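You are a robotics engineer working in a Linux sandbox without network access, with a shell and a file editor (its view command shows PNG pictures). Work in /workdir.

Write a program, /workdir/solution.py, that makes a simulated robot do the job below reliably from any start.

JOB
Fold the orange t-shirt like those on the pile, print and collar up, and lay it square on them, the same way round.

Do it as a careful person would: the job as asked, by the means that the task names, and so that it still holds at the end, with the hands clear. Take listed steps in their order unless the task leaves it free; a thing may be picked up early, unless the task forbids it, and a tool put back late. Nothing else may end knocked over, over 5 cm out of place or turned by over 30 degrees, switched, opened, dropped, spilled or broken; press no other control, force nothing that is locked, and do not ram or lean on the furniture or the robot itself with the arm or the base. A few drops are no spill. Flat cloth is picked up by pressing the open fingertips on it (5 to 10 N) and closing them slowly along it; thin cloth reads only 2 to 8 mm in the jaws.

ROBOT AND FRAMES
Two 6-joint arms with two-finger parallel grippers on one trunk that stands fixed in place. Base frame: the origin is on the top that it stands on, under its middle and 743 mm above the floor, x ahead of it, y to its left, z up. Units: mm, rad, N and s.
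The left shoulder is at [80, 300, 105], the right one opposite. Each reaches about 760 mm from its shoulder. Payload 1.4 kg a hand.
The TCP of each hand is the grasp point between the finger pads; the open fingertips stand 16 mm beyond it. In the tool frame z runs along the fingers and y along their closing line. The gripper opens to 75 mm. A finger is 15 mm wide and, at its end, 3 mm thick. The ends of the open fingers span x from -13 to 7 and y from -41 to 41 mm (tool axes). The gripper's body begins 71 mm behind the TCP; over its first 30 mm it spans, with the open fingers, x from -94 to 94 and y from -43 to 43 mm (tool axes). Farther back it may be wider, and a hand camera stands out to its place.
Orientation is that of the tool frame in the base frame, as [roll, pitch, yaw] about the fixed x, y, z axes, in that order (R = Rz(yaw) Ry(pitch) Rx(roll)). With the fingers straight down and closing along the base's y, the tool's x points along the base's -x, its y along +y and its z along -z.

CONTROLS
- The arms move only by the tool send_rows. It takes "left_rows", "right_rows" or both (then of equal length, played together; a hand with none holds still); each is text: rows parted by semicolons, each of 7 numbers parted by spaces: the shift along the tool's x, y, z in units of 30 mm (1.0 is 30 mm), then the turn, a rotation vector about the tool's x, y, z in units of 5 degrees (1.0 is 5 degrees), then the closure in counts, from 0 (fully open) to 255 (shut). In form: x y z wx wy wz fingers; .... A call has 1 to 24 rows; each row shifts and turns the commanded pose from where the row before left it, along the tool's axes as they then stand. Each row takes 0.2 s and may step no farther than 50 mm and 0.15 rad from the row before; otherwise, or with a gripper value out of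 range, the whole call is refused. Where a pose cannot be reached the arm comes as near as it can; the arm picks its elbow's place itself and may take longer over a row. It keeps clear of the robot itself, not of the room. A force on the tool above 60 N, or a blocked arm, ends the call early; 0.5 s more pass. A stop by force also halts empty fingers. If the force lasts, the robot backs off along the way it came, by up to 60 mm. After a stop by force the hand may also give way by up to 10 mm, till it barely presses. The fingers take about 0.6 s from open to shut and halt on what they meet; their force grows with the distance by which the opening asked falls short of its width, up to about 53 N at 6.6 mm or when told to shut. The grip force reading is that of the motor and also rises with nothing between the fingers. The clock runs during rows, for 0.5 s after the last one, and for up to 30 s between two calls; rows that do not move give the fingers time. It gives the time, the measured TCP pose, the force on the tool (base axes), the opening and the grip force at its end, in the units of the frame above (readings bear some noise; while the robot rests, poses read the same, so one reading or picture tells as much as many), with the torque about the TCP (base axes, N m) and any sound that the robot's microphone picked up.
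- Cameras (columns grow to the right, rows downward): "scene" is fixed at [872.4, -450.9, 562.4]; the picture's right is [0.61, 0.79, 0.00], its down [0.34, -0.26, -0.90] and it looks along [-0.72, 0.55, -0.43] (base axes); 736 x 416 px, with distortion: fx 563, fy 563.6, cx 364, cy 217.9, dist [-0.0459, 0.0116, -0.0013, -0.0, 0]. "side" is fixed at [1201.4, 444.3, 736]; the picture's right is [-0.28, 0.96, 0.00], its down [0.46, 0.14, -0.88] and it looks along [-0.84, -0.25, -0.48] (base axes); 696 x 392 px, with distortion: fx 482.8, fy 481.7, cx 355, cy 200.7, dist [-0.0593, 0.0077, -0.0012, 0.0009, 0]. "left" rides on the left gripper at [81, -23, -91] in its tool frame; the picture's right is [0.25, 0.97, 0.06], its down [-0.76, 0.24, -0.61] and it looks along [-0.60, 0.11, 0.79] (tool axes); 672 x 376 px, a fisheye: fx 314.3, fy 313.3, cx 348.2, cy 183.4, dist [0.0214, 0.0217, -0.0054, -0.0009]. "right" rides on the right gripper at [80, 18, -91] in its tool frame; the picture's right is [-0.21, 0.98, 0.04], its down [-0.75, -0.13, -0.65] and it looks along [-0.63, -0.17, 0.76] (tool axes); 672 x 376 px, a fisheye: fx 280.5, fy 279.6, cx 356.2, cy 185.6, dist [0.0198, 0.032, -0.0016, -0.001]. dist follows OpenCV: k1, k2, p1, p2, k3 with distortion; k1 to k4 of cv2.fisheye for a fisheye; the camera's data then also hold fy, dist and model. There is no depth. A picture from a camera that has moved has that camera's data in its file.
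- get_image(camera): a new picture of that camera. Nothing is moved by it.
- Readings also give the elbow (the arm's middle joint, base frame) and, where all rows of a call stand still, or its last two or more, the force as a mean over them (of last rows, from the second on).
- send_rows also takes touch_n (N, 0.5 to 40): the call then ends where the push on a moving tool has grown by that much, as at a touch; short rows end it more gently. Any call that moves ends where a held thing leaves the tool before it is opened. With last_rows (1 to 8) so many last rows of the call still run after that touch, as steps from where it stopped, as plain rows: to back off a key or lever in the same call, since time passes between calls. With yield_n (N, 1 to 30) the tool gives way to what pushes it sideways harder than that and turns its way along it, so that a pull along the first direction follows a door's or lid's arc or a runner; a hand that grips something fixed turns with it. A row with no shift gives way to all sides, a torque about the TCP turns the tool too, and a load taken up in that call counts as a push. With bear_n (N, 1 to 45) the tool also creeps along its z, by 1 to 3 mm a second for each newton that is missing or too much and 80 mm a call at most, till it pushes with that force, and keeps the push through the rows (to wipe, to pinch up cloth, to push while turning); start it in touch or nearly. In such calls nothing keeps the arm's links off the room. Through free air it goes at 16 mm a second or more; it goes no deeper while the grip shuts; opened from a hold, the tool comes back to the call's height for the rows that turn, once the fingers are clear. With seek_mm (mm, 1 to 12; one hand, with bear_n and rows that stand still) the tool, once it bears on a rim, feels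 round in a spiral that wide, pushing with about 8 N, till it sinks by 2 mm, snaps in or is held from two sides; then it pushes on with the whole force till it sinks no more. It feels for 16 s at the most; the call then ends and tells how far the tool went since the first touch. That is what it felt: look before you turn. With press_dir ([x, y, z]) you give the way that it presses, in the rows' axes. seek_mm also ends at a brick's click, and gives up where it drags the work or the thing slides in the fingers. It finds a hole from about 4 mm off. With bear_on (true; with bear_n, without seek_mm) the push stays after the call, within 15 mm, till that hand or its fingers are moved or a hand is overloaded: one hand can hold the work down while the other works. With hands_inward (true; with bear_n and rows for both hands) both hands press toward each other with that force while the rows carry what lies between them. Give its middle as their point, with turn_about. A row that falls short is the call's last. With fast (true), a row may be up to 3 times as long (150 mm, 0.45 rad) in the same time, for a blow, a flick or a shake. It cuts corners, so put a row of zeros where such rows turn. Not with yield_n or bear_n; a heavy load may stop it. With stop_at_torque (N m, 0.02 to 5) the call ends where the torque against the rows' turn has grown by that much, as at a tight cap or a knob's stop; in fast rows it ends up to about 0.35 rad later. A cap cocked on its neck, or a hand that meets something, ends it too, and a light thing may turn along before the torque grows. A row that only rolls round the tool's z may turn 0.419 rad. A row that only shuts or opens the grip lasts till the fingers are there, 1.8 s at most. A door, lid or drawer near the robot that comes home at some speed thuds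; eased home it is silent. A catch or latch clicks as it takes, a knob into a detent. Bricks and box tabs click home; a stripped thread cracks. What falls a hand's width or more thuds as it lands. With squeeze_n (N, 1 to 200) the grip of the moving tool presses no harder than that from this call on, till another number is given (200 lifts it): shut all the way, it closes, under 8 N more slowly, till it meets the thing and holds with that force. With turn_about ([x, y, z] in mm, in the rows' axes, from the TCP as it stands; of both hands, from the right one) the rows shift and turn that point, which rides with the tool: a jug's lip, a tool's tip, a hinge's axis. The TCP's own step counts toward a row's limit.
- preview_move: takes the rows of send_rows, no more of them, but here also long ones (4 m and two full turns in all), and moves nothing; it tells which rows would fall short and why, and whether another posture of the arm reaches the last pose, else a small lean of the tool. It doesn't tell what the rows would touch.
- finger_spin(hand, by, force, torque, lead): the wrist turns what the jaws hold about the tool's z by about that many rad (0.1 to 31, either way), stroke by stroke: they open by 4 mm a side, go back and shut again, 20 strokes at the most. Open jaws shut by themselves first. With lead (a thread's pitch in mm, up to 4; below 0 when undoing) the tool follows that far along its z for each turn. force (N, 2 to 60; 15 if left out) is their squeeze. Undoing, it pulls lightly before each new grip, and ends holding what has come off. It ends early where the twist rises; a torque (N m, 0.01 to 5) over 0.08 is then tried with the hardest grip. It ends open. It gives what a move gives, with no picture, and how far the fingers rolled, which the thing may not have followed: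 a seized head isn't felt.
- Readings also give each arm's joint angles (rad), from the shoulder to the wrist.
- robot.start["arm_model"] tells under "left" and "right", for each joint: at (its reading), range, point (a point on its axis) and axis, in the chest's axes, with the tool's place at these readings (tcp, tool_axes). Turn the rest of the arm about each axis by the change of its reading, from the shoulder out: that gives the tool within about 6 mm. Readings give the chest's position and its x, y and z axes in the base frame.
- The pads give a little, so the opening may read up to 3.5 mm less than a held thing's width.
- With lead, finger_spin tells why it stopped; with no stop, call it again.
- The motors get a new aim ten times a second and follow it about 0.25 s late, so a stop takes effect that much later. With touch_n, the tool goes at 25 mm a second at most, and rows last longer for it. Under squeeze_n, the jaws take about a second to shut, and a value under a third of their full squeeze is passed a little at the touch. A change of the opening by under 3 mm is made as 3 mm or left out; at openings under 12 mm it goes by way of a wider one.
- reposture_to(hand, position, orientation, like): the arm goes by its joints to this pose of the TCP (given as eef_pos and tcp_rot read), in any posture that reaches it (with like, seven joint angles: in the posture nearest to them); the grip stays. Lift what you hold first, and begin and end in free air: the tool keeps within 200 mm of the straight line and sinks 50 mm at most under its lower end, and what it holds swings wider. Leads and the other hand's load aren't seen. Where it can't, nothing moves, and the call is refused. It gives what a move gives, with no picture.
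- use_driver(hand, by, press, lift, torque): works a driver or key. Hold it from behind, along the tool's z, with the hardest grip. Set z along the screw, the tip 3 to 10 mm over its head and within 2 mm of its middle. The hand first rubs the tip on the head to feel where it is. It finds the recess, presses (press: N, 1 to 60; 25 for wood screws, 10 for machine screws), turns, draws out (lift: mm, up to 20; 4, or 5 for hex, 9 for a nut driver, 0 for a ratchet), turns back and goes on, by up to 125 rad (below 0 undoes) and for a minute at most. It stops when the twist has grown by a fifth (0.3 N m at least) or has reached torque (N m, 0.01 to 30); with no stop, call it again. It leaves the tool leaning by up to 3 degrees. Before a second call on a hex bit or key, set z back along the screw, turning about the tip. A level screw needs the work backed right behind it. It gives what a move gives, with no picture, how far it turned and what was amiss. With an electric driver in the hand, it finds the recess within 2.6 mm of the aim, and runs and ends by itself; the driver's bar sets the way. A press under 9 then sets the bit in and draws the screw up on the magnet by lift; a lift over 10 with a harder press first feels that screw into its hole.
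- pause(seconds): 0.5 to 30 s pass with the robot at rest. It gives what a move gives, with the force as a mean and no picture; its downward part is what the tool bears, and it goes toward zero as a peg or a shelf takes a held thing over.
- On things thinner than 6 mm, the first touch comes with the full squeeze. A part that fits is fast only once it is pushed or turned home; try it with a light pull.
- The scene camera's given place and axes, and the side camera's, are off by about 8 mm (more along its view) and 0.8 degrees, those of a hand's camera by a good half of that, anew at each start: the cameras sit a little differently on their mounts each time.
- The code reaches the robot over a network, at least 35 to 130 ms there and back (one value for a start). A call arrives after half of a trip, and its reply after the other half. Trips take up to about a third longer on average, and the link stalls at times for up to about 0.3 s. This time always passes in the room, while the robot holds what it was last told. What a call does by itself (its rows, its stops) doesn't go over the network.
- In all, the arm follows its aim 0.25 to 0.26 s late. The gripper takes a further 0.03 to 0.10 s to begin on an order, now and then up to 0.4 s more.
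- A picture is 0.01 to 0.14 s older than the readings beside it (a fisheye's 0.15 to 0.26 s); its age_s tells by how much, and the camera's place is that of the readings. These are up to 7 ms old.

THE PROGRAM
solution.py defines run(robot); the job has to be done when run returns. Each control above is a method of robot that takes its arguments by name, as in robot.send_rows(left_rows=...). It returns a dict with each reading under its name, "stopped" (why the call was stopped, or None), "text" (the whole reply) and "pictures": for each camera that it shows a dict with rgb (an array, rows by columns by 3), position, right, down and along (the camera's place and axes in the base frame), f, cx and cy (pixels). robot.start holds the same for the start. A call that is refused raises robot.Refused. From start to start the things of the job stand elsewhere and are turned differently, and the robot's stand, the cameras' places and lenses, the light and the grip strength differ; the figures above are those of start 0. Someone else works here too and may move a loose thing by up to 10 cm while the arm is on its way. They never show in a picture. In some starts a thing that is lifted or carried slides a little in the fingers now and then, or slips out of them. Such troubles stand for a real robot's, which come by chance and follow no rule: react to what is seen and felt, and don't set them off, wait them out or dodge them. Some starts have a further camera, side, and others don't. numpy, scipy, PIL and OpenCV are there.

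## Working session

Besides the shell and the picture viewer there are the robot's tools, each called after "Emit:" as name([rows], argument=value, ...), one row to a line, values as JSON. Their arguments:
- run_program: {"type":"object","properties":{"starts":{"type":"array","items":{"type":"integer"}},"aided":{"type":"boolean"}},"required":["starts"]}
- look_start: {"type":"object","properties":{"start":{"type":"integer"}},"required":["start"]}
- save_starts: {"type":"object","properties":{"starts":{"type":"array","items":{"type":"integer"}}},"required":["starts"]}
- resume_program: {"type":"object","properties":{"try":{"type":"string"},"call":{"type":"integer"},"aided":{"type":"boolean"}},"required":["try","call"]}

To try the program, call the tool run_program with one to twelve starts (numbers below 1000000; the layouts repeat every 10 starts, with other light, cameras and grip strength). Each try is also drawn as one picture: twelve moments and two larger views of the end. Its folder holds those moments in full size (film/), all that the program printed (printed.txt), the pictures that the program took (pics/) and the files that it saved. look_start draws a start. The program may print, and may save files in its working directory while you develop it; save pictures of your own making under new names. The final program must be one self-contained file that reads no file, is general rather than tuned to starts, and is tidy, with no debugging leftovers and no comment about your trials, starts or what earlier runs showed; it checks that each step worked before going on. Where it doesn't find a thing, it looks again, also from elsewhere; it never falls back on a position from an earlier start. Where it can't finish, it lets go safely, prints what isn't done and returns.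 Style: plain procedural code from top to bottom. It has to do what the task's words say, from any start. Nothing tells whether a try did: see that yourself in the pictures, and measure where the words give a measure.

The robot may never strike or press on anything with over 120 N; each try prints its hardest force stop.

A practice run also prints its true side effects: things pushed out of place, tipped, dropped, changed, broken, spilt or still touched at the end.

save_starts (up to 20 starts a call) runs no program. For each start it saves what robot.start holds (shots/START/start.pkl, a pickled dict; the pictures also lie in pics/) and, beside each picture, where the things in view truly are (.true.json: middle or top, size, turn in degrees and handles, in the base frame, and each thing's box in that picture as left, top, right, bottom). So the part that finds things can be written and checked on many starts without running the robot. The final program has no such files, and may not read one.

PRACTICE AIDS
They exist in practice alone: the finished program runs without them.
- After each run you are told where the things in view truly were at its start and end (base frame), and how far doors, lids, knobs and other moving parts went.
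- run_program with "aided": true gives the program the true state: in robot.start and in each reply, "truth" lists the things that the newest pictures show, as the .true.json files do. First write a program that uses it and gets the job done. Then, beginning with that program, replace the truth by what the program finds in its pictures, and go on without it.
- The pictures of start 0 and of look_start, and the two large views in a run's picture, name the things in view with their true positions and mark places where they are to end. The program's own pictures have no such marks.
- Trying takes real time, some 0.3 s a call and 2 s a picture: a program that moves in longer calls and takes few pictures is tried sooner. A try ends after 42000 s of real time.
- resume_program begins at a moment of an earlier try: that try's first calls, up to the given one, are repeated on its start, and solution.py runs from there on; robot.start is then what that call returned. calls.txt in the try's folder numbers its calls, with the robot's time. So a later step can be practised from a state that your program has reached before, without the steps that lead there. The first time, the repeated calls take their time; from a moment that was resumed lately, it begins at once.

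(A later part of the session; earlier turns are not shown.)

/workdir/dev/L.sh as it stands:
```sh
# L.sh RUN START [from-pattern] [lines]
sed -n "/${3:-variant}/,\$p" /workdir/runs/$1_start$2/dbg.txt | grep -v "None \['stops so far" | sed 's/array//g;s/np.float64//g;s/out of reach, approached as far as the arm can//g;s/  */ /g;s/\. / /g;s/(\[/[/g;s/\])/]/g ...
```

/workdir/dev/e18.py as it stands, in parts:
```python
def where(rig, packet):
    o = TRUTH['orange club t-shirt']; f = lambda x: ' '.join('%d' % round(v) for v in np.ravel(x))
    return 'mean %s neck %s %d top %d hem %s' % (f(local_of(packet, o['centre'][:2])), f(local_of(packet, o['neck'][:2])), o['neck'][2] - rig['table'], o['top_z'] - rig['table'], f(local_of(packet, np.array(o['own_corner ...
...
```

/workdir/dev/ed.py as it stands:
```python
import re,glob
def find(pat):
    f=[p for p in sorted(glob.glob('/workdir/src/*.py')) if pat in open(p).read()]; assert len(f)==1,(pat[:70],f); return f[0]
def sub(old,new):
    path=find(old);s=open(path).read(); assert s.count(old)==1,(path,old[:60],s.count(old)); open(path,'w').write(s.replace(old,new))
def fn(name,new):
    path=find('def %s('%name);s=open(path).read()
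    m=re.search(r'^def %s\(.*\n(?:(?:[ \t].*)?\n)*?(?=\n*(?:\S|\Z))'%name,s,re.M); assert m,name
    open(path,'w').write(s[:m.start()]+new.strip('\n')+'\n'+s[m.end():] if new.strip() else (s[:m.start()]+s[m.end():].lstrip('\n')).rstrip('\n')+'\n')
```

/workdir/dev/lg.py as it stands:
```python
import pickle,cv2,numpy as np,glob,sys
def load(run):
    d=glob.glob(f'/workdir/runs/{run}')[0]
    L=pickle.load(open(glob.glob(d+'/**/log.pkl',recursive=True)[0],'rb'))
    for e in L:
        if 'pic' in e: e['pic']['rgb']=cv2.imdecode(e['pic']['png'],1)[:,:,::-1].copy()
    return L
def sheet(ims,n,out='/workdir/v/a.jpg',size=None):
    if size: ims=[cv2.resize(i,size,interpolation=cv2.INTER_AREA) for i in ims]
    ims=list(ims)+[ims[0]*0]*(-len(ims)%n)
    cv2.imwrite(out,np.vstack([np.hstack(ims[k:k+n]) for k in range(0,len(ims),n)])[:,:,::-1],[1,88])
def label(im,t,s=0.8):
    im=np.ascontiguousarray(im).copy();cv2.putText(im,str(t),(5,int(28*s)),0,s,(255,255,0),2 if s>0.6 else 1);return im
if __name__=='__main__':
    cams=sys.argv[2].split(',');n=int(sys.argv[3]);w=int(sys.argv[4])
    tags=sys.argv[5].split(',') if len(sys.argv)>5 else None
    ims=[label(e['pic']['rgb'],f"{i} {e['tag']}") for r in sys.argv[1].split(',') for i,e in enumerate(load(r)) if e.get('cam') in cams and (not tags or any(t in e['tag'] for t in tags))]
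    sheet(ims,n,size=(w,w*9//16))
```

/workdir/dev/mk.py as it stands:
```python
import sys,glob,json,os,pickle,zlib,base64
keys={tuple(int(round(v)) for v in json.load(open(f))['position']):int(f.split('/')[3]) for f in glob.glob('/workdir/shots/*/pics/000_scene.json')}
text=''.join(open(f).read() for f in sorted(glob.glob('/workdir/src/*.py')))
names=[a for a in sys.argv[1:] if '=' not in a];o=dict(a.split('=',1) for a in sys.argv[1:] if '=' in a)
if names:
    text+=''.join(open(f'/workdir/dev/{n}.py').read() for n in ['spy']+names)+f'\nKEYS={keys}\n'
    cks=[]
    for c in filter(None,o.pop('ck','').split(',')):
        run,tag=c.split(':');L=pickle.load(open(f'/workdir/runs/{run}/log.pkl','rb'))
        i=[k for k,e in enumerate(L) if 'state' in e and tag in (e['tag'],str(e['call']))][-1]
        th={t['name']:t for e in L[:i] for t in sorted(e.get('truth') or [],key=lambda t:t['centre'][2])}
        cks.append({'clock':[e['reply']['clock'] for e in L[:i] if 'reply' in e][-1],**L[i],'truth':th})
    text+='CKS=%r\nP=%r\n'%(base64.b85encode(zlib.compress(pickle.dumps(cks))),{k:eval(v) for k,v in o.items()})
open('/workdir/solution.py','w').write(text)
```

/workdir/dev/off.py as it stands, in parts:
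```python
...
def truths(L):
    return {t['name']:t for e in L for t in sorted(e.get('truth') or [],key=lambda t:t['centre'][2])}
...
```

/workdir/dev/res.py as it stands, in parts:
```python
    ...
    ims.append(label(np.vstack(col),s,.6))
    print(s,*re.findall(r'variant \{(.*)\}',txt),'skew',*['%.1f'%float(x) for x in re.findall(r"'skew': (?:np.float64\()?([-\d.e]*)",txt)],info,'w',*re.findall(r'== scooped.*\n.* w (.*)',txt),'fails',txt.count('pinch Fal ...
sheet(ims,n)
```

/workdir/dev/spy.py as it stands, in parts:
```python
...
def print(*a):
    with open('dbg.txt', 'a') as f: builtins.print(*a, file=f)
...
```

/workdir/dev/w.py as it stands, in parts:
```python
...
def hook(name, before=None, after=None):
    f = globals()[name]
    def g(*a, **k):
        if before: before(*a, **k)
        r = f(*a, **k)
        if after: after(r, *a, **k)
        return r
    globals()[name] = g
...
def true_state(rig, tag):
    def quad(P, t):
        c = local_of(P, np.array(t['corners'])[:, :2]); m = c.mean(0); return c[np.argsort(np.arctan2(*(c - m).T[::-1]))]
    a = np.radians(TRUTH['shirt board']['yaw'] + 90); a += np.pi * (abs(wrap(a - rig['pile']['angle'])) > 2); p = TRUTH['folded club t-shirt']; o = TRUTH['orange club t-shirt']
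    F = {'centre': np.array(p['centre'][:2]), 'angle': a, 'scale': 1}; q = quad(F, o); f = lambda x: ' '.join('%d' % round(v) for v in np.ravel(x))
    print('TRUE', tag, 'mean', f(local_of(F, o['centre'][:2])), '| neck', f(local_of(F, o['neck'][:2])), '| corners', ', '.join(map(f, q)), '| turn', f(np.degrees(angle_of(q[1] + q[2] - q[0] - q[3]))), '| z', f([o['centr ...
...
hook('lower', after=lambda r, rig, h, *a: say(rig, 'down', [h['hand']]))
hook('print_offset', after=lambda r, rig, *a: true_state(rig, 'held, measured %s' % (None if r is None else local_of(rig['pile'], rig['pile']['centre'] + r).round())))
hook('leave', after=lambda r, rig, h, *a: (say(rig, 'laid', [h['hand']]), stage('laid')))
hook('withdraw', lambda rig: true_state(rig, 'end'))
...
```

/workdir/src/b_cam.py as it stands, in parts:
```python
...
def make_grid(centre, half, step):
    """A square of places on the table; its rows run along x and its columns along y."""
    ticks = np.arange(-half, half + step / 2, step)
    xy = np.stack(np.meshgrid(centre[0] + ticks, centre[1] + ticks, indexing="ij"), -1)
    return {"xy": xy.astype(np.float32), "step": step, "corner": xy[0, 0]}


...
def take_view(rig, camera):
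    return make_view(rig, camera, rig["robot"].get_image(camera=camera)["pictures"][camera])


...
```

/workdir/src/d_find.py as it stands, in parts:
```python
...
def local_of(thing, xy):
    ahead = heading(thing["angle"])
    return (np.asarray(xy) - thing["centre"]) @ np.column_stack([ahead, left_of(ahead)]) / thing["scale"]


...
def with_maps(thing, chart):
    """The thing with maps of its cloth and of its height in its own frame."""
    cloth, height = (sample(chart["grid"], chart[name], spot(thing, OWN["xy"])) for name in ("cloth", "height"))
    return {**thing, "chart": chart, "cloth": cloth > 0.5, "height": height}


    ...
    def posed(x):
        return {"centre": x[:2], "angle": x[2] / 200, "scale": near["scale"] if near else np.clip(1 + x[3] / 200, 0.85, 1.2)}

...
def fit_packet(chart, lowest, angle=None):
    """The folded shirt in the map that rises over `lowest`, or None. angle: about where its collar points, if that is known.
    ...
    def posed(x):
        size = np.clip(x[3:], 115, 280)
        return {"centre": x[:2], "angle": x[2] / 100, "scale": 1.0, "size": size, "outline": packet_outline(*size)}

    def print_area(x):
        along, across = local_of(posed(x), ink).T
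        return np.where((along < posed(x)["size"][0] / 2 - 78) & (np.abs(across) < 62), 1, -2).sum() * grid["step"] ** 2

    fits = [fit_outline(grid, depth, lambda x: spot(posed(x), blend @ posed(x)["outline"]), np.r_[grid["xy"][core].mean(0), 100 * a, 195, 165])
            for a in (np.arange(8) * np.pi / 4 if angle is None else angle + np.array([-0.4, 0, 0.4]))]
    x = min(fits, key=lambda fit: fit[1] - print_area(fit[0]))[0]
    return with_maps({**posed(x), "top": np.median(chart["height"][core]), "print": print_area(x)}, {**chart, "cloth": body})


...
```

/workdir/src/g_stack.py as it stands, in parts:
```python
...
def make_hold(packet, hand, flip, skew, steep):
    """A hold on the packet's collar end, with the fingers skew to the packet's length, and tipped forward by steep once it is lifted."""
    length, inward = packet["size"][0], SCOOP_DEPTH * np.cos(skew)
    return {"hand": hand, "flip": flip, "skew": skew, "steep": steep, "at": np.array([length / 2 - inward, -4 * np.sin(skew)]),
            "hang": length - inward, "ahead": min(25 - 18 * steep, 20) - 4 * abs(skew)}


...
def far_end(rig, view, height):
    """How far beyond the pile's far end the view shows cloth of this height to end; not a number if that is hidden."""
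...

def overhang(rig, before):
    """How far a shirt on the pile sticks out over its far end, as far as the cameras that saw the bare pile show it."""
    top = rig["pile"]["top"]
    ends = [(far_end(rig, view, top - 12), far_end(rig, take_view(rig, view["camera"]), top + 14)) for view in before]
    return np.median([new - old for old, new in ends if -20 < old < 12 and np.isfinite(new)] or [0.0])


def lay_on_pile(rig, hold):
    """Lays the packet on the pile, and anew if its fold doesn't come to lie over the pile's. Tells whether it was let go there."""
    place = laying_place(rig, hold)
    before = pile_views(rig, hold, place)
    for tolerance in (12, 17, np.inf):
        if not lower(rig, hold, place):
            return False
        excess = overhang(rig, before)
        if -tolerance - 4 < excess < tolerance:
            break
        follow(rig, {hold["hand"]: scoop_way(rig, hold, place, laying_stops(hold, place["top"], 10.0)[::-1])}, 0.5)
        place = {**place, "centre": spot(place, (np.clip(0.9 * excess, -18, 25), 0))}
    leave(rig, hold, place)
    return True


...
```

View /workdir/v/a.jpg

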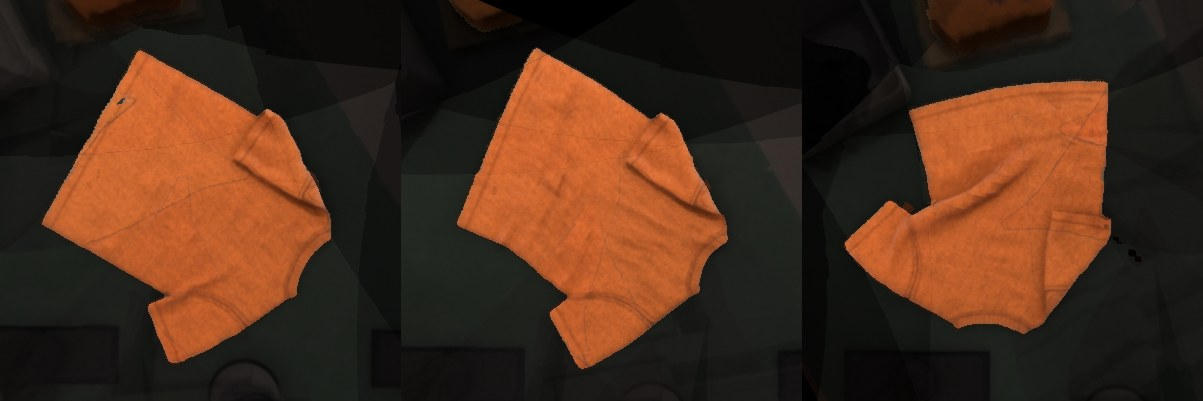

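```bash
cd /workdir/dev; python - <<'EOF'
s=open('w.py').read()
a=s.index("hook('print_offset'");b=s.index("hook('leave'")
s=s[:a]+"hook('overhang', after=lambda r, rig, *a: true_state(rig, 'held, measured %.0f' % r))\nhook('far_end', after=lambda r, rig, v, h: print('far end', v['camera'], r))\nhook('holding', after=lambda r, rig, hand, *a: r or print('not holding', rig['reply'][hand + '_gripper_width'], a))\n"+s[b:]
open('w.py','w').write(s)
EOF
printf "ahead=0\nahead=0\nahead=-22\nahead=0\nahead=0\nahead=-22\nahead=0\nahead=22\nahead=0\nahead=-22\nahead=0\nahead=0\n" > queue.txt; python mk.py w e9
```

```text
(no output)
```

Emit:
run_program(starts=[100,104,115,116,117,118,121,122,123,124,129,209], aided=true)

```text
start 100: the program ran to its end; ended at 668 s after 522 calls; force stops 0; side effects: none; picture: runs/094_start100/film.png
truly, at the start (base frame, mm): orange club t-shirt middle [310.0, 100.0, 0.0], its own corners (two of the hem, then the upper outer ends) [[530.0, -12.0, -1.0], [263.0, -149.0, -1.0], [224.0, 72.0, 16.0], [459.0, 297.0, -1.0]], the middle of its top edge [219.0, 258.0, -1.0], 96% lying open; shirt basket middle [515.0, 448.0, 29.0], turned 28.0 degrees; folded club t-shirt middle [667.0, 202.0, 38.0]; folded club t-shirt middle [663.0, 204.0, 18.0]; shirt board middle [664.0, 204.0, 3.0], turned 13.0 degrees
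truly, at the end (base frame, mm): orange club t-shirt middle [668.0, 188.0, 63.0], its own corners (two of the hem, then the upper outer ends) [[646.0, 279.0, 58.0], [680.0, 278.0, 64.0], [723.0, 144.0, 72.0], [602.0, 184.0, 60.0]], the middle of its top edge [654.0, 281.0, 60.0], 23% lying open; shirt basket middle [529.0, 461.0, 29.0], turned 32.0 degrees; folded club t-shirt middle [667.0, 202.0, 37.0]; folded club t-shirt middle [663.0, 204.0, 18.0]; shirt board middle [664.0, 204.0, 3.0], turned 13.0 degrees

start 104: the program ran to its end; ended at 509 s after 412 calls; force stops 0; side effects: none; picture: runs/094_start104/film.png
truly, at the start (base frame, mm): orange club t-shirt middle [327.0, -59.0, -1.0], its own corners (two of the hem, then the upper outer ends) [[504.0, -242.0, -1.0], [205.0, -282.0, -1.0], [86.0, 11.0, 0.0], [542.0, 72.0, 0.0]], the middle of its top edge [304.0, 120.0, -1.0], 100% lying open; shirt basket middle [671.0, 164.0, 30.0], turned 9.0 degrees; folded club t-shirt middle [671.0, -139.0, 38.0]; folded club t-shirt middle [666.0, -138.0, 19.0]; shirt board middle [667.0, -137.0, 3.0], turned 31.0 degrees
truly, at the end (base frame, mm): orange club t-shirt middle [685.0, -150.0, 60.0], its own corners (two of the hem, then the upper outer ends) [[618.0, -85.0, 59.0], [661.0, -69.0, 61.0], [632.0, -131.0, 58.0], [716.0, -113.0, 71.0]], the middle of its top edge [637.0, -71.0, 53.0], 25% lying open; folded club t-shirt middle [670.0, -138.0, 37.0]; folded club t-shirt middle [666.0, -138.0, 18.0]; shirt board middle [667.0, -137.0, 3.0], turned 31.0 degrees; shirt basket middle [671.0, 164.0, 30.0], turned 9.0 degrees

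start 115: the program ran to its end; ended at 556 s after 420 calls; force stops 0; side effects: none; picture: runs/094_start115/film.png
truly, at the start (base frame, mm): orange club t-shirt middle [316.0, 153.0, -3.0], its own corners (two of the hem, then the upper outer ends) [[72.0, 101.0, -4.0], [193.0, 377.0, -4.0], [429.0, 189.0, 15.0], [323.0, -92.0, -4.0]], the middle of its top edge [484.0, 89.0, -4.0], 99% lying open; folded club t-shirt middle [502.0, 456.0, 35.0]; folded club t-shirt middle [499.0, 453.0, 15.0]; shirt board middle [499.0, 454.0, 0.0], turned 83.0 degrees; shirt basket middle [249.0, 554.0, 26.0], turned 78.0 degrees
truly, at the end (base frame, mm): orange club t-shirt middle [513.0, 450.0, 60.0], its own corners (two of the hem, then the upper outer ends) [[427.0, 436.0, 67.0], [437.0, 474.0, 75.0], [488.0, 401.0, 67.0], [482.0, 506.0, 63.0]], the middle of its top edge [428.0, 461.0, 63.0], 25% lying open; folded club t-shirt middle [502.0, 456.0, 34.0]; folded club t-shirt middle [499.0, 453.0, 15.0]; shirt board middle [499.0, 454.0, 0.0], turned 83.0 degrees; shirt basket middle [249.0, 554.0, 26.0], turned 78.0 degrees

start 116: the program ran to its end; ended at 779 s after 565 calls; force stops 0; side effects: none; picture: runs/094_start116/film.png
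truly, at the start (base frame, mm): orange club t-shirt middle [317.0, -236.0, -3.0], its own corners (two of the hem, then the upper outer ends) [[321.0, -490.0, -4.0], [207.0, -314.0, 22.0], [181.0, -23.0, -3.0], [561.0, -283.0, -3.0]], the middle of its top edge [416.0, -88.0, -4.0], 100% lying open; folded club t-shirt middle [565.0, -538.0, 35.0]; folded club t-shirt middle [564.0, -534.0, 16.0]; shirt board middle [565.0, -534.0, 0.0], turned -32.0 degrees; shirt basket middle [741.0, -307.0, 27.0], turned -36.0 degrees
truly, at the end (base frame, mm): orange club t-shirt middle [558.0, -549.0, 59.0], its own corners (two of the hem, then the upper outer ends) [[598.0, -463.0, 61.0], [642.0, -483.0, 70.0], [520.0, -511.0, 61.0], [558.0, -512.0, 52.0]], the middle of its top edge [615.0, -478.0, 71.0], 26% lying open; folded club t-shirt middle [565.0, -538.0, 35.0]; folded club t-shirt middle [564.0, -534.0, 16.0]; shirt board middle [565.0, -534.0, 0.0], turned -32.0 degrees; shirt basket middle [741.0, -307.0, 27.0], turned -36.0 degrees

start 117: the program ran to its end; ended at 553 s after 409 calls; force stops 0; side effects: none; picture: runs/094_start117/film.png
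truly, at the start (base frame, mm): orange club t-shirt middle [320.0, -131.0, -6.0], its own corners (two of the hem, then the upper outer ends) [[463.0, -337.0, 1.0], [166.0, -333.0, -7.0], [92.0, -26.0, -6.0], [551.0, -35.0, -5.0]], the middle of its top edge [323.0, 49.0, -7.0], 100% lying open; folded club t-shirt middle [581.0, -291.0, 32.0]; folded club t-shirt middle [578.0, -287.0, 13.0]; shirt board middle [580.0, -287.0, -3.0], turned -14.0 degrees; shirt basket middle [711.0, -37.0, 24.0], turned -10.0 degrees
truly, at the end (base frame, mm): orange club t-shirt middle [576.0, -297.0, 55.0], its own corners (two of the hem, then the upper outer ends) [[581.0, -207.0, 62.0], [607.0, -207.0, 62.0], [537.0, -248.0, 53.0], [631.0, -303.0, 61.0]], the middle of its top edge [597.0, -213.0, 62.0], 25% lying open; folded club t-shirt middle [581.0, -290.0, 32.0]; folded club t-shirt middle [578.0, -287.0, 13.0]; shirt board middle [580.0, -287.0, -3.0], turned -14.0 degrees; shirt basket middle [711.0, -37.0, 24.0], turned -10.0 degrees

start 118: the program ran to its end; ended at 464 s after 336 calls; force stops 0; side effects: none; picture: runs/094_start118/film.png
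truly, at the start (base frame, mm): orange club t-shirt middle [321.0, 184.0, -6.0], its own corners (two of the hem, then the upper outer ends) [[575.0, 197.0, -6.0], [409.0, -55.0, -6.0], [109.0, 47.0, -5.0], [363.0, 432.0, -5.0]], the middle of its top edge [170.0, 283.0, -6.0], 100% lying open; folded club t-shirt middle [587.0, 413.0, 33.0]; folded club t-shirt middle [583.0, 410.0, 14.0]; shirt board middle [583.0, 411.0, -2.0], turned 81.0 degrees; shirt basket middle [332.0, 605.0, 25.0], turned 64.0 degrees
truly, at the end (base frame, mm): orange club t-shirt middle [598.0, 413.0, 56.0], its own corners (two of the hem, then the upper outer ends) [[518.0, 416.0, 60.0], [531.0, 456.0, 62.0], [552.0, 376.0, 60.0], [586.0, 468.0, 60.0]], the middle of its top edge [524.0, 430.0, 53.0], 24% lying open; folded club t-shirt middle [586.0, 413.0, 33.0]; folded club t-shirt middle [583.0, 410.0, 13.0]; shirt board middle [583.0, 411.0, -2.0], turned 81.0 degrees; shirt basket middle [332.0, 605.0, 25.0], turned 64.0 degrees

start 121: the program ran to its end; ended at 559 s after 388 calls; force stops 0; side effects: none; picture: runs/094_start121/film.png
truly, at the start (base frame, mm): orange club t-shirt middle [317.0, 246.0, -3.0], its own corners (two of the hem, then the upper outer ends) [[100.0, 114.0, -4.0], [126.0, 414.0, -3.0], [438.0, 466.0, -2.0], [398.0, 7.0, -2.0]], the middle of its top edge [497.0, 230.0, -4.0], 100% lying open; folded club t-shirt middle [428.0, 577.0, 35.0]; folded club t-shirt middle [425.0, 574.0, 16.0]; shirt board middle [425.0, 575.0, 0.0], turned 84.0 degrees; shirt basket middle [119.0, 616.0, 27.0], turned 87.0 degrees
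truly, at the end (base frame, mm): orange club t-shirt middle [431.0, 571.0, 58.0], its own corners (two of the hem, then the upper outer ends) [[342.0, 568.0, 63.0], [346.0, 596.0, 63.0], [415.0, 527.0, 71.0], [403.0, 530.0, 60.0]], the middle of its top edge [340.0, 584.0, 60.0], 24% lying open; folded club t-shirt middle [428.0, 577.0, 35.0]; folded club t-shirt middle [425.0, 574.0, 16.0]; shirt board middle [425.0, 575.0, 0.0], turned 84.0 degrees

start 122: the program ran to its end; ended at 568 s after 407 calls; force stops 0; side effects: none; picture: runs/094_start122/film.png
truly, at the start (base frame, mm): orange club t-shirt middle [296.0, 81.0, -7.0], its own corners (two of the hem, then the upper outer ends) [[44.0, 112.0, -8.0], [250.0, 331.0, -8.0], [525.0, 177.0, 5.0], [211.0, -155.0, -6.0]], the middle of its top edge [427.0, -42.0, -8.0], 100% lying open; shirt basket middle [399.0, 475.0, 23.0], turned 19.0 degrees; folded club t-shirt middle [609.0, 242.0, 32.0]; folded club t-shirt middle [605.0, 241.0, 12.0]; shirt board middle [605.0, 242.0, -3.0], turned 58.0 degrees
truly, at the end (base frame, mm): orange club t-shirt middle [593.0, 251.0, 57.0], its own corners (two of the hem, then the upper outer ends) [[516.0, 286.0, 53.0], [529.0, 306.0, 60.0], [545.0, 215.0, 62.0], [569.0, 278.0, 52.0]], the middle of its top edge [516.0, 304.0, 56.0], 24% lying open; folded club t-shirt middle [609.0, 242.0, 31.0]; shirt basket middle [399.0, 475.0, 23.0], turned 19.0 degrees; folded club t-shirt middle [605.0, 241.0, 12.0]; shirt board middle [605.0, 242.0, -3.0], turned 58.0 degrees

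start 123: the program ran to its end; ended at 517 s after 386 calls; force stops 0; side effects: none; picture: runs/094_start123/film.png
truly, at the start (base frame, mm): orange club t-shirt middle [316.0, 165.0, -7.0], its own corners (two of the hem, then the upper outer ends) [[563.0, 224.0, -8.0], [426.0, 4.0, -8.0], [135.0, -10.0, -8.0], [311.0, 415.0, -7.0]], the middle of its top edge [149.0, 233.0, -8.0], 100% lying open; folded club t-shirt middle [602.0, 398.0, 31.0]; folded club t-shirt middle [598.0, 396.0, 12.0]; shirt board middle [598.0, 397.0, -4.0], turned 75.0 degrees; shirt basket middle [360.0, 562.0, 23.0], turned 59.0 degrees
truly, at the end (base frame, mm): orange club t-shirt middle [606.0, 394.0, 55.0], its own corners (two of the hem, then the upper outer ends) [[509.0, 397.0, 59.0], [548.0, 440.0, 58.0], [565.0, 357.0, 55.0], [607.0, 453.0, 59.0]], the middle of its top edge [518.0, 419.0, 61.0], 25% lying open; folded club t-shirt middle [602.0, 398.0, 31.0]; folded club t-shirt middle [598.0, 396.0, 12.0]; shirt board middle [598.0, 397.0, -4.0], turned 75.0 degrees; shirt basket middle [360.0, 562.0, 23.0], turned 59.0 degrees

start 124: the program ran to its end; ended at 480 s after 358 calls; force stops 0; side effects: none; picture: runs/094_start124/film.png
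truly, at the start (base frame, mm): orange club t-shirt middle [327.0, -59.0, -1.0], its own corners (two of the hem, then the upper outer ends) [[504.0, -242.0, -1.0], [205.0, -282.0, -1.0], [86.0, 11.0, 0.0], [542.0, 72.0, 0.0]], the middle of its top edge [304.0, 120.0, -1.0], 100% lying open; shirt basket middle [671.0, 164.0, 30.0], turned 9.0 degrees; folded club t-shirt middle [671.0, -139.0, 38.0]; folded club t-shirt middle [666.0, -138.0, 19.0]; shirt board middle [667.0, -137.0, 3.0], turned 31.0 degrees
truly, at the end (base frame, mm): orange club t-shirt middle [679.0, -148.0, 63.0], its own corners (two of the hem, then the upper outer ends) [[618.0, -86.0, 65.0], [676.0, -61.0, 62.0], [616.0, -141.0, 59.0], [716.0, -106.0, 72.0]], the middle of its top edge [628.0, -62.0, 61.0], 26% lying open; folded club t-shirt middle [670.0, -139.0, 37.0]; folded club t-shirt middle [666.0, -138.0, 18.0]; shirt board middle [667.0, -137.0, 3.0], turned 31.0 degrees; shirt basket middle [671.0, 164.0, 30.0], turned 9.0 degrees

start 129: the program ran to its end; ended at 492 s after 337 calls; force stops 0; side effects: none; picture: runs/094_start129/film.png
truly, at the start (base frame, mm): orange club t-shirt middle [322.0, 261.0, -6.0], its own corners (two of the hem, then the upper outer ends) [[565.0, 330.0, -7.0], [459.0, 48.0, -7.0], [166.0, 125.0, -8.0], [304.0, 510.0, -7.0]], the middle of its top edge [153.0, 321.0, -7.0], 100% lying open; folded club t-shirt middle [519.0, 613.0, 32.0]; folded club t-shirt middle [516.0, 610.0, 12.0]; shirt board middle [516.0, 611.0, -3.0], turned 85.0 degrees; shirt basket middle [219.0, 672.0, 23.0], turned 81.0 degrees
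truly, at the end (base frame, mm): orange club t-shirt middle [561.0, 604.0, 51.0], its own corners (two of the hem, then the upper outer ends) [[482.0, 595.0, 56.0], [472.0, 626.0, 56.0], [543.0, 575.0, 52.0], [540.0, 654.0, 55.0]], the middle of its top edge [469.0, 612.0, 60.0], 24% lying open; folded club t-shirt middle [511.0, 611.0, 31.0]; folded club t-shirt middle [509.0, 608.0, 12.0]; shirt board middle [516.0, 611.0, -3.0], turned 85.0 degrees

start 209: the program ran to its end; ended at 513 s after 361 calls; force stops 0; side effects: none; picture: runs/094_start209/film.png
truly, at the start (base frame, mm): orange club t-shirt middle [322.0, 261.0, -6.0], its own corners (two of the hem, then the upper outer ends) [[565.0, 330.0, -7.0], [459.0, 48.0, -7.0], [166.0, 125.0, -8.0], [304.0, 510.0, -7.0]], the middle of its top edge [153.0, 321.0, -7.0], 100% lying open; folded club t-shirt middle [519.0, 613.0, 32.0]; folded club t-shirt middle [516.0, 610.0, 12.0]; shirt board middle [516.0, 611.0, -3.0], turned 85.0 degrees; shirt basket middle [219.0, 672.0, 23.0], turned 81.0 degrees
truly, at the end (base frame, mm): orange club t-shirt middle [540.0, 614.0, 54.0], its own corners (two of the hem, then the upper outer ends) [[456.0, 609.0, 56.0], [450.0, 648.0, 56.0], [534.0, 573.0, 52.0], [518.0, 663.0, 57.0]], the middle of its top edge [455.0, 626.0, 61.0], 24% lying open; folded club t-shirt middle [518.0, 613.0, 31.0]; folded club t-shirt middle [516.0, 610.0, 12.0]; shirt board middle [516.0, 611.0, -3.0], turned 85.0 degrees
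```

```bash
cd /workdir/dev; for d in ../runs/094_*; do echo "$(basename $d) $(grep -m1 ^variant $d/dbg.txt) $(grep ^hold $d/dbg.txt | sed 's/np.float64//g' | cut -c6-75) w$(grep -A1 -E '== (scooped|above)' $d/dbg.txt | grep -o ' w .*' | tr -d '\nw')"; grep -E '^far end' $d/dbg.txt | sed 's/far end//' | tr -d '\n'; echo; grep -E 'TRUE|NOTE|Error|Not done|not holding' $d/dbg.txt | cut -c1-150; done
```

```text
094_start100 variant {'ahead': 0} {'hand': 'left', 'flip': 0, 'skew': (0.6000000000000001), 'steep': 0.3 w  3.8  3.8

TRUE held, measured 0 mean -13 2 | neck 75 -3 | corners -101 -60, 73 -72, 70 59, -83 86 | turn -7 | z 16 58 | board 2 3
TRUE end mean -14 2 | neck 80 -5 | corners -102 -61, 70 -74, 88 49, -85 87 | turn -8 | z 15 40 | board 3 2
not holding 0.0 ()
not holding 0.0 ()
094_start104 variant {'ahead': 0} {'hand': 'right', 'flip': 0, 'skew': (0.7), 'steep': 0.15, 'at': array w  6.4  6.1
 left -37.5 left nan scene nan scene nan side -22.0 side -13.0
TRUE held, measured 0 mean -16 -8 | neck 73 -7 | corners -101 -76, 66 -88, 65 58, -98 70 | turn -4 | z 13 47 | board 2 2
TRUE end mean -18 -7 | neck 74 -6 | corners -102 -76, 66 -88, 64 62, -101 70 | turn -3 | z 12 33 | board 2 2
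not holding 0.0 ()
not holding 0.0 ()
094_start115 variant {'ahead': 0} {'hand': 'left', 'flip': 0, 'skew': (-0.09999999999999998), 'steep': 0 w  8.2  8.2
 right -4.0 right 3.0 side nan side nan
TRUE held, measured 7 mean -10 5 | neck 62 6 | corners -99 -74, 69 -68, 79 75, -92 83 | turn 0 | z 15 60 | board 2 2
Not done: the shirt does not lie square on the pile.
TRUE end mean -12 5 | neck 74 4 | corners -103 -75, 76 -71, 78 78, -95 84 | turn 0 | z 15 38 | board 3 2
not holding 0.0 ()
not holding 0.0 ()
094_start116 variant {'ahead': 0} {'hand': 'right', 'flip': 0, 'skew': (0.7), 'steep': 0.45, 'at': array w  6.7  3.9
 left -11.0 left nan scene nan scene -1.0
TRUE held, measured 0 mean -12 1 | neck 70 -9 | corners -98 -78, 67 -83, 65 73, -95 78 | turn -2 | z 15 57 | board 2 2
TRUE end mean -13 0 | neck 77 -11 | corners -99 -77, 64 -84, 68 78, -96 79 | turn -1 | z 14 37 | board 3 2
not holding 0.0 ()
not holding 0.0 ()
094_start117 variant {'ahead': 0} {'hand': 'right', 'flip': 0, 'skew': (0.7), 'steep': 0.65, 'at': array w  7.3  7.0
 left -8.0 left -1.0 scene nan scene nan
TRUE held, measured 7 mean -9 3 | neck 58 2 | corners -89 -65, 92 -53, 66 72, -94 80 | turn 1 | z 14 57 | board 1 2
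TRUE end mean -8 3 | neck 79 3 | corners -91 -67, 93 -67, 93 66, -96 81 | turn -2 | z 13 34 | board 3 2
not holding 0.0 ()
not holding 0.0 ()
094_start118 variant {'ahead': 0} {'hand': 'left', 'flip': 0, 'skew': (0.09999999999999998), 'steep': 0. w  8.4  8.1
 right -1.0 right 3.0 scene -3.0 scene nan
NOTE 15 send_rows None ['right hand out of reach, approached as far as the arm can: row 2 (row 2: the arm would meet the other arm; short by 5.0 mm an
TRUE held, measured 4 mean -11 -3 | neck 51 -8 | corners -105 -68, 72 -77, 77 57, -91 82 | turn -6 | z 14 45 | board 2 2
TRUE end mean -12 -2 | neck 64 -7 | corners -105 -69, 70 -78, 78 64, -92 84 | turn -5 | z 13 38 | board 3 2
not holding 0.0 ()
not holding 0.0 ()
094_start121 variant {'ahead': 0} {'hand': 'left', 'flip': 0, 'skew': (0.0), 'steep': 0.3, 'at': array([ w  7.3  7.0
 right 0.0 right -2.0 scene nan scene nan
TRUE held, measured -2 mean -3 6 | neck 73 2 | corners -87 -66, 70 -77, 79 76, -84 77 | turn -2 | z 13 50 | board 2 2
TRUE end mean -4 6 | neck 88 2 | corners -88 -68, 78 -76, 79 77, -86 77 | turn -2 | z 13 37 | board 3 2
not holding 0.0 ()
not holding 0.0 ()
094_start122 variant {'ahead': 22} {'hand': 'left', 'flip': 0, 'skew': (0.09999999999999998), 'steep': 0. w  8.5  8.3
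 right -2.0 right -16.0
NOTE 244 send_rows None ["right hand out of reach, approached as far as the arm can: row 6 (row 6: the arm would meet the robot's body; short by 6.0 m
TRUE held, measured -14 mean 18 1 | neck 107 -5 | corners -67 -70, 93 -76, 110 63, -66 74 | turn -3 | z 16 53 | board 2 2
Not done: the shirt does not lie square on the pile.
TRUE end mean 18 1 | neck 112 -3 | corners -70 -72, 99 -76, 114 67, -68 74 | turn -2 | z 15 41 | board 3 2
not holding 0.0 ()
not holding 0.0 ()
094_start123 variant {'ahead': -22} {'hand': 'left', 'flip': 0, 'skew': (0.09999999999999998), 'steep': 0. w  8.6  8.3
 right -3.0 right 11.0 side -23.0 side -19.0 right -3.0 right 0.0 side -23.0 side -30.0
TRUE held, measured 14 mean -17 4 | neck 67 2 | corners -105 -69, 57 -65, 71 72, -97 87 | turn -2 | z 17 55 | board 3 2
TRUE held, measured 3 mean -5 3 | neck 78 2 | corners -93 -69, 68 -66, 82 71, -85 87 | turn -2 | z 18 56 | board 3 2
TRUE end mean -5 3 | neck 87 1 | corners -95 -71, 80 -66, 97 62, -87 88 | turn -3 | z 13 40 | board 4 2
not holding 0.0 ()
not holding 0.0 ()
094_start124 variant {'ahead': 0} {'hand': 'right', 'flip': 0, 'skew': (0.8), 'steep': 0.3, 'at': array( w  7.1  7.0
 left -38.0 left nan side nan side nan
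TRUE held, measured 0 mean -11 -3 | neck 78 1 | corners -96 -73, 82 -75, 77 61, -98 74 | turn -2 | z 15 50 | board 2 2
TRUE end mean -12 -3 | neck 88 -4 | corners -98 -73, 78 -80, 82 60, -99 74 | turn -3 | z 15 38 | board 3 2
not holding 0.0 ()
not holding 0.0 ()
094_start129 variant {'ahead': -22} {'hand': 'left', 'flip': 0, 'skew': (0.19999999999999996), 'steep': 0. w  8.2  7.9
 right nan right 26.0 side nan side nan
TRUE held, measured 0 mean -45 4 | neck 44 -1 | corners -134 -67, 34 -75, 44 74, -123 86 | turn -3 | z 10 35 | board 0 2
TRUE end mean -50 3 | neck 42 3 | corners -135 -74, 35 -74, 36 78, -128 84 | turn -1 | z 9 34 | board -5 0
not holding 0.0 ()
not holding 0.0 ()
094_start209 variant {'ahead': -22} {'hand': 'left', 'flip': 0, 'skew': (0.19999999999999996), 'steep': 0. w  7.6  7.3
 right 3.0 right 25.0 side nan side nan right 3.0 right 16.0 side nan side nan
TRUE held, measured 22 mean -39 -4 | neck 43 -9 | corners -122 -75, 39 -84, 46 67, -116 78 | turn -4 | z 11 39 | board 1 2
TRUE held, measured 13 mean -20 -5 | neck 62 -10 | corners -105 -75, 58 -84, 66 66, -99 80 | turn -4 | z 13 40 | board 1 2
TRUE end mean -22 -3 | neck 64 -7 | corners -106 -77, 57 -85, 65 70, -101 81 | turn -4 | z 12 33 | board 2 2
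not holding 0.0 ()
not holding 0.0 ()
```

```bash
cd /workdir/dev; python - <<'EOF'
from lg import load
L=load('094_start100');last=None
for e in L:
    for t in e.get('truth') or []:
        if t['name']=='shirt basket' and (last is None or t['centre']!=last): last=t['centre'];print(e['call'],e['tag'],last)
        elif t['name']=='shirt basket': seen=(e['call'],e['tag'])
    if last==[515.0,448.0,29.0] and 'seen' in dir(): keep=seen
print(keep)
EOF
for d in ../runs/094_*; do echo $(basename $d) $(grep -A1 "pile seen" $d/dbg.txt | tail -1) '|' $(grep -A1 "laid seen" $d/dbg.txt | tail -1); done | sed 's/scale 1.0//g'; python res.py 094: 4 330 l
```

```text
0  [515.0, 448.0, 29.0]
169 slid [527.0, 459.0, 29.0]
192 slid [529.0, 461.0, 29.0]
(163, 'slid')
094_start100 (666,207) 104  size [195.75 182.17] top 49.9 print 5328.0 | (659,201) 102  size [195.15 168.3 ] top 80.72 print 4729.5
094_start104 (677,-142) 123  size [209.31 181.42] top 52.36 print 5625.0 | (671,-144) 121  size [204.23 178.51] top 80.53 print 4556.25
094_start115 (496,458) 174  size [199.82 178.77] top 47.68 print 4905.0 | (513,453) 172  size [220.84 167.52] top 75.63 print 5724.0
094_start116 (566,-542) 58  size [198.91 183.77] top 50.12 print 4700.25 | (560,-541) 57  size [200.84 176.13] top 80.75 print 4513.5
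094_start117 (583,-296) 75  size [197.44 180.17] top 50.04 print 4671.0 | (579,-289) 75  size [197.65 166.63] top 73.16 print 4979.25
094_start118 (587,416) 170  size [202.3 176.12] top 47.72 print 5073.75 | (590,416) 168  size [205.34 165.04] top 76.32 print 4826.25
094_start121 (431,581) 175  size [200.09 183.61] top 48.3 print 5157.0 | (426,579) 171  size [199.38 168.3 ] top 76.0 print 4657.5
094_start122 (615,242) 147  size [197.89 173.81] top 49.64 print 5145.75 | (595,252) 148  size [212.48 163.1 ] top 79.88 print 4871.25
094_start123 (616,390) 164  size [198.15 173.17] top 56.73 print 4749.75 | (608,388) 163  size [192.5 163.33] top 90.07 print 4659.75
094_start124 (669,-142) 121  size [211.32 182.1 ] top 50.13 print 5319.0 | (663,-138) 120  size [205.35 180.42] top 78.28 print 5028.75
094_start129 (515,622) 175  size [202.91 181.84] top 51.88 print 5418.0 | (523,616) 173  size [229.01 170.04] top 80.18 print 5719.5
094_start209 (520,624) 174  size [203.51 186.43] top 50.03 print 5431.5 | (527,622) 174  size [207.99 176.08] top 80.79 print 5024.25
100 'ahead': 0 skew 0.6 off [-14   2] top 40 w 3.8 fails 0 0 notes 0
121 'ahead': 0 skew 0.0 off [-4  6] top 37 w 7.3 fails 0 0 notes 0
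122 'ahead': 22 skew 0.1 off [18  1] top 41 w 8.5 fails 1 0 notes 1 the shirt does not lie square on the pile.
123 'ahead': -22 skew 0.1 off [-5  3] top 40 w 8.6 fails 0 0 notes 0
104 'ahead': 0 skew 0.7 off [-18  -7] top 33 w 6.4 fails 0 0 notes 0
124 'ahead': 0 skew 0.8 off [-12  -3] top 38 w 7.1 fails 0 0 notes 0
115 'ahead': 0 skew -0.1 off [-12   5] top 38 w 8.2 fails 0 0 notes 0 the shirt does not lie square on the pile.
116 'ahead': 0 skew 0.7 off [-13   0] top 37 w 6.7 fails 0 0 notes 0
117 'ahead': 0 skew 0.7 off [-8  3] top 34 w 7.3 fails 0 0 notes 0
118 'ahead': 0 skew 0.1 off [-12  -2] top 38 w 8.4 fails 0 0 notes 1
129 'ahead': -22 skew 0.2 off [-50   3] top 34 w 8.2 fails 0 0 notes 0
209 'ahead': -22 skew 0.2 off [-22  -3] top 33 w 7.6 fails 0 0 notes 0
```

View /workdir/v/a.jpg

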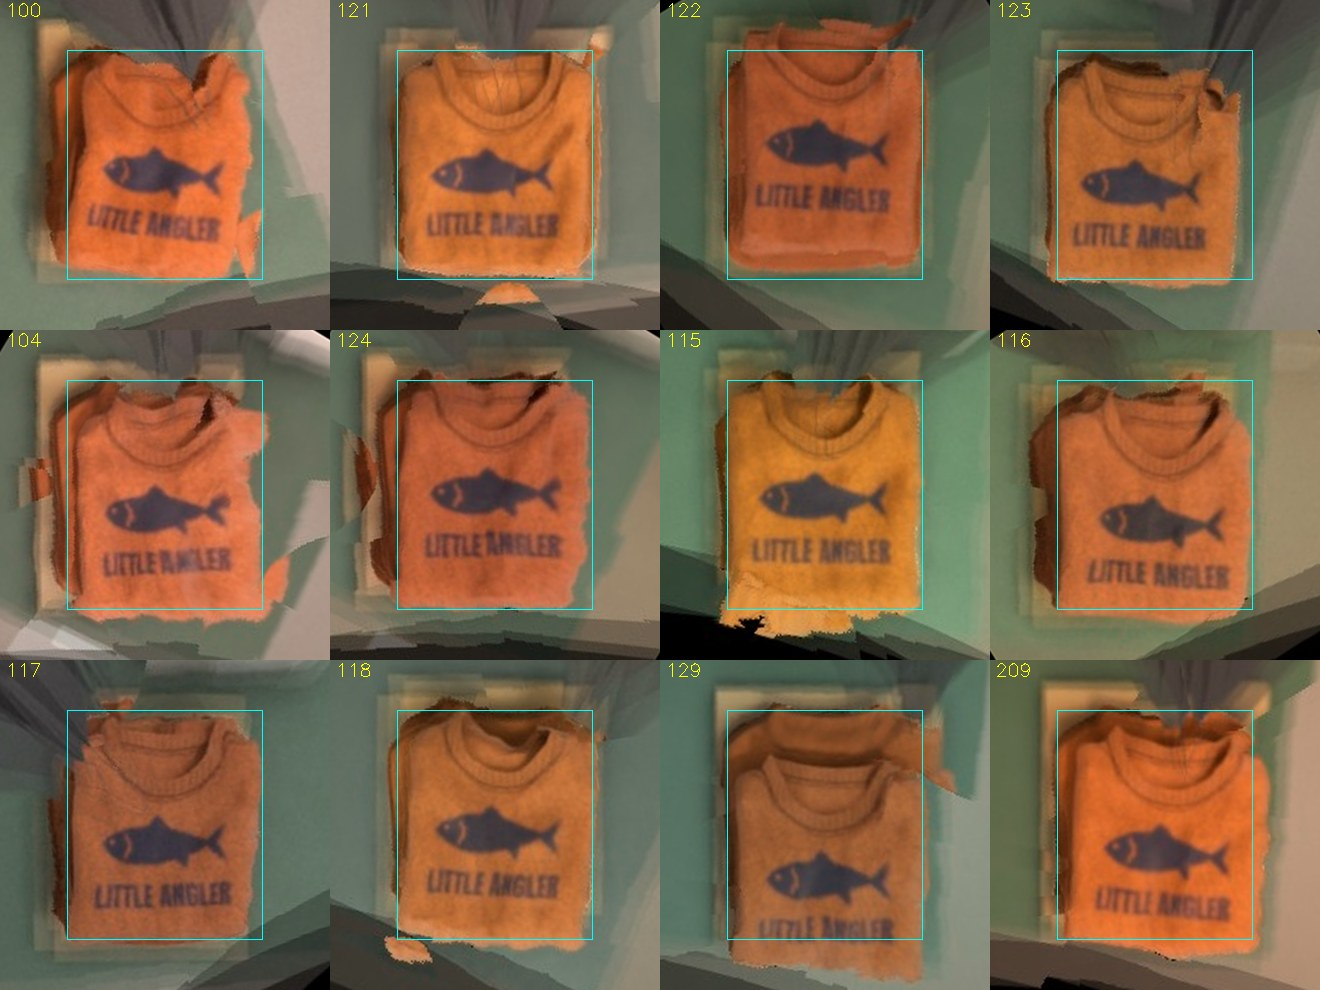

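```bash
cd /workdir/dev; cat > p97.py <<'EOF'
from ed import *
sub('''    def print_area(x):
        along, across = local_of(posed(x), ink).T
        return np.where((along < posed(x)["size"][0] / 2 - 78) & (np.abs(across) < 62), 1, -2).sum() * grid["step"] ** 2
''','''    def on_chest(x):
        along, across = local_of(posed(x), ink).T
        return (along < posed(x)["size"][0] / 2 - 78) & (np.abs(across) < 62)

    def print_area(x):
        return np.where(on_chest(x), 1, -2).sum() * grid["step"] ** 2
''')
sub('''    return with_maps({**posed(x), "top": np.median(chart["height"][core]), "print": print_area(x)}, {**chart, "cloth": body})
''','''    packet = {**posed(x), "top": np.median(chart["height"][core]), "print": print_area(x)}
    packet["print_middle"] = ink[on_chest(x)].mean(0) if on_chest(x).any() else x[:2]
    return with_maps(packet, {**chart, "cloth": body})
''')
fn('overhang','''
def overhang(rig, before):
    """How far a shirt on the pile sticks out over its far end, by the cameras that took these views of the bare pile."""
    found = []
    for view in before:
        old, new = far_end(rig, view, rig["pile"]["top"] - 12), far_end(rig, take_view(rig, view["camera"]), rig["pile"]["top"] + 15)
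        if np.isfinite(new) and (-45 < old < 12 or new > 0):
            found.append(new - old if -45 < old < 12 else new)
    return np.median(found or [0.0])
''')
sub('for tolerance in (12, 17, np.inf):','for tolerance in (9, 12, np.inf):')
sub('if -tolerance - 4 < excess < tolerance:','if abs(excess) <= tolerance:')
sub('np.clip(0.9 * excess, -18, 25)','np.clip(1.1 * excess, -20, 28)')
sub('min(25 - 18 * steep, 20)','min(28 - 18 * steep, 23)')
EOF
python p97.py; cat > t71.py <<'EOF'
from off import *
def chart_of(m):
    n=m['height'].shape[0];g=make_grid(m['corner']+m['step']*(n-1)/2,m['step']*(n-1)/2,m['step'])
    return dict(grid=g,cloth=np.unpackbits(m['cloth'])[:n*n].reshape(n,n)>0,height=m['height'].astype('f4'),rgb=cv2.imdecode(m['rgb'],1).astype('f4'))
out=[]
for d in sorted((g for r in sys.argv[1:] for g in glob.glob(f'/workdir/runs/{r}_*')),key=lambda s:s[-1]):
    L=load(d.split('/')[-1]);A=[e for e in L if 'map' in e and e['tag']=='pile'];B=[e for e in L if 'map' in e and e['tag']=='laid']
    if not B: continue
    T=truths(L);a=np.radians(T['shirt board']['yaw']+90)
    p=fit_packet(chart_of(A[-1]['map']),28);g=fit_packet(chart_of(B[-1]['map']),28,p['angle'])
    t=local_of({'centre':np.array(T['folded club t-shirt']['centre'][:2]),'angle':a,'scale':1},T['orange club t-shirt']['centre'][:2])
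    m=local_of(p,g['print_middle'])-local_of(p,p['print_middle']);out.append('%s t %d %d m %d %d'%(d.split('start')[1],*t,*m))
print(' | '.join(out))
EOF
python t71.py 087 092 094; W=200 bash L.sh 094 100 "call 109" 42 | grep -v "^short\|edges\|^ left\|^ right\|== lead"
```

```text
90 t -9 0 m -4 15 | 100 t -13 2 m -5 5 | 91 t -5 5 m 3 8 | 101 t -2 6 m 4 8 | 121 t -3 5 m 1 10 | 92 t -13 3 m -3 4 | 102 t 5 0 m 9 1 | 122 t 18 0 m 25 3 | 83 t -2 0 m -3 6 | 93 t -4 2 m 5 11 | 203 t 16 6 m 26 10 | 123 t -4 2 m 2 10 | 94 t -19 -4 m -6 -5 | 114 t -20 0 m -19 0 | 124 t -12 -3 m 2 -2 | 104 t -18 -6 m -4 0 | 95 t -6 3 m 5 4 | 105 t -42 6 m -37 8 | 115 t -11 4 m -7 8 | 96 t 0 -2 m 1 -4 | 206 t -22 -2 m -16 -3 | 116 t -13 0 m -16 -2 | 97 t -8 -3 m -2 1 | 87 t -8 1 m 1 2 | 107 t -16 -7 m -3 -4 | 117 t -8 3 m -13 3 | 98 t -1 0 m 6 4 | 108 t 1 1 m 6 3 | 118 t -11 -1 m -1 3 | 99 t -12 -1 m -3 2 | 119 t 18 -2 m 28 1 | 209 t -7 -4 m -8 -1 | 129 t -50 2 m -38 8 | 209 t -21 -2 m -15 2
== slid seen call 109 clock 125.8 real 268
 (341,94) -151 scale 1.0 covered 0.87
choose 1.6 limit 40.0 [(1.6)], {'left': ([532., 65.], [0., 1., 0.], [ 0.56, -0 , -0.83]), 'right': ([364., -36.], [0.92, 0.38, 0 ], [ 0., 0., -1.])})
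slide 12
== slid seen call 133 clock 155.1 real 365
 (341,94) -151 scale 1.0 covered 0.89
best place 1.1 (261,74) -131 sc
choose 2.0 limit 2.4 [(2.0)], {'right': ([328., -44.], [-0.47, 0.88, 0.05], [ 0.32, 0.22, -0.92]), 'left': ([554., 66.], [-0.47, 0.88, 0.05], [ 0.48, 0.3 , -0.82])})
best place 0.8 (321,194) -161 s
choose 6.2 limit 1.0 None
choose 0.3 limit 3.0 [(0.3)], {'right': ([245., 43.], [0., 1., 0.], [ 0., 0., -1.]), 'left': ([438., 147.], [-1., 0., 0.], [ 0., 0., -1.])})
slide 12
== slid seen call 157 clock 185.0 real 468
 (327,172) -165 scale 1.0 covered 0.82
choose 0.1 limit 40.0 [(0.1)], {'left': ([439., 311.], [ 0.92, -0.38, 0 ], [ 0.08, 0.18, -0.98]), 'right': ([216., 93.], [0.38, 0.92, 0 ], [ 0., 0., -1.])})
slide 12
== slid seen call 180 clock 211.8 real 560
 (330,180) -168 scale 1.0 covered 0.87
choose 0.5 limit 40.0 [(0.5)], {'left': ([460., 318.], [-0.38, 0.92, 0 ], [ 0.52, 0.22, -0.83]), 'right': ([315., 53.], [0.38, 0.92, 0 ], [ 0., 0., -1.])})
slide 12
== slid seen call 203 clock 238.6 real 670
 (336,186) -168 scale 1.0 covered 0.86
best place 1.2 (276,66) -138 sc
choose 3.1 limit 1.5 None
choose 0.0 limit 3.0 [(0.0)], {'right': ([253., 67.], [0.38, 0.92, 0 ], [ 0., 0., -1.]), 'left': ([435., 308.], [1., 0., 0.], [ 0., 0., -1.])})
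slide 12
== slid seen call 226 clock 268.0 real 771
 (294,88) -139 scale 1.0 covered 0.77
```

```bash
cd /workdir/dev; python story.py 094:100 6 235; W=150 bash L.sh 094 100 variant 400 | grep -E "^short|seen|pinch|covered" | sed 's/clock.*//;s/scale [0-9.]*//' | tr '\n' ' ' | cut -c1-2500
```

```text
== pile seen call 70  == flat seen call 84   (305,95) 117  covered 0.9 short 0 slack 14 area 29743 == slid seen call 109   (341,94) -151  covered 0.87 short 14 slack 14 area 28639 == slid seen call 133   (341,94) -151  covered 0.89 short 3 slack 14 area 29337 == slid seen call 157   (327,172) -165  covered 0.82 short 42 slack 14 area 26760 == slid seen call 180   (330,180) -168  covered 0.87 short 20 slack 14 area 28567 == slid seen call 203   (336,186) -168  covered 0.86 short 17 slack 14 area 28298 short 17 slack 32 area 28298 short 17 slack 32 area 28298 == slid seen call 226   (294,88) -139  covered 0.77 short 83 slack 32 area 25716 == slid seen call 249   (278,91) -141  covered 0.85 short 17 slack 32 area 27911 == slid seen call 272   (277,97) -134  covered 0.8 short 51 slack 32 area 26577 == pinch True call 279  == fold seen call 300   (303,71) -144  covered 0.84 short 46 slack 32 area 21336 == slid seen call 325   (306,71) -143  covered 0.94 short 22 slack 32 area 22576 == slid seen call 349   (263,49) 105  covered 0.97 short 2 slack 32 area 23348 == pinch True call 356  == fold seen call 376   (276,43) 104  covered 0.96 short 10 slack 32 area 14703 == slid seen call 401   (340,62) -155  covered 0.94 short 12 slack 32 area 14232 == pinch True call 409  == fold seen call 427  == pile seen call 448  == flat seen call 460  == slid seen call 484  == laid seen call 521  
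```

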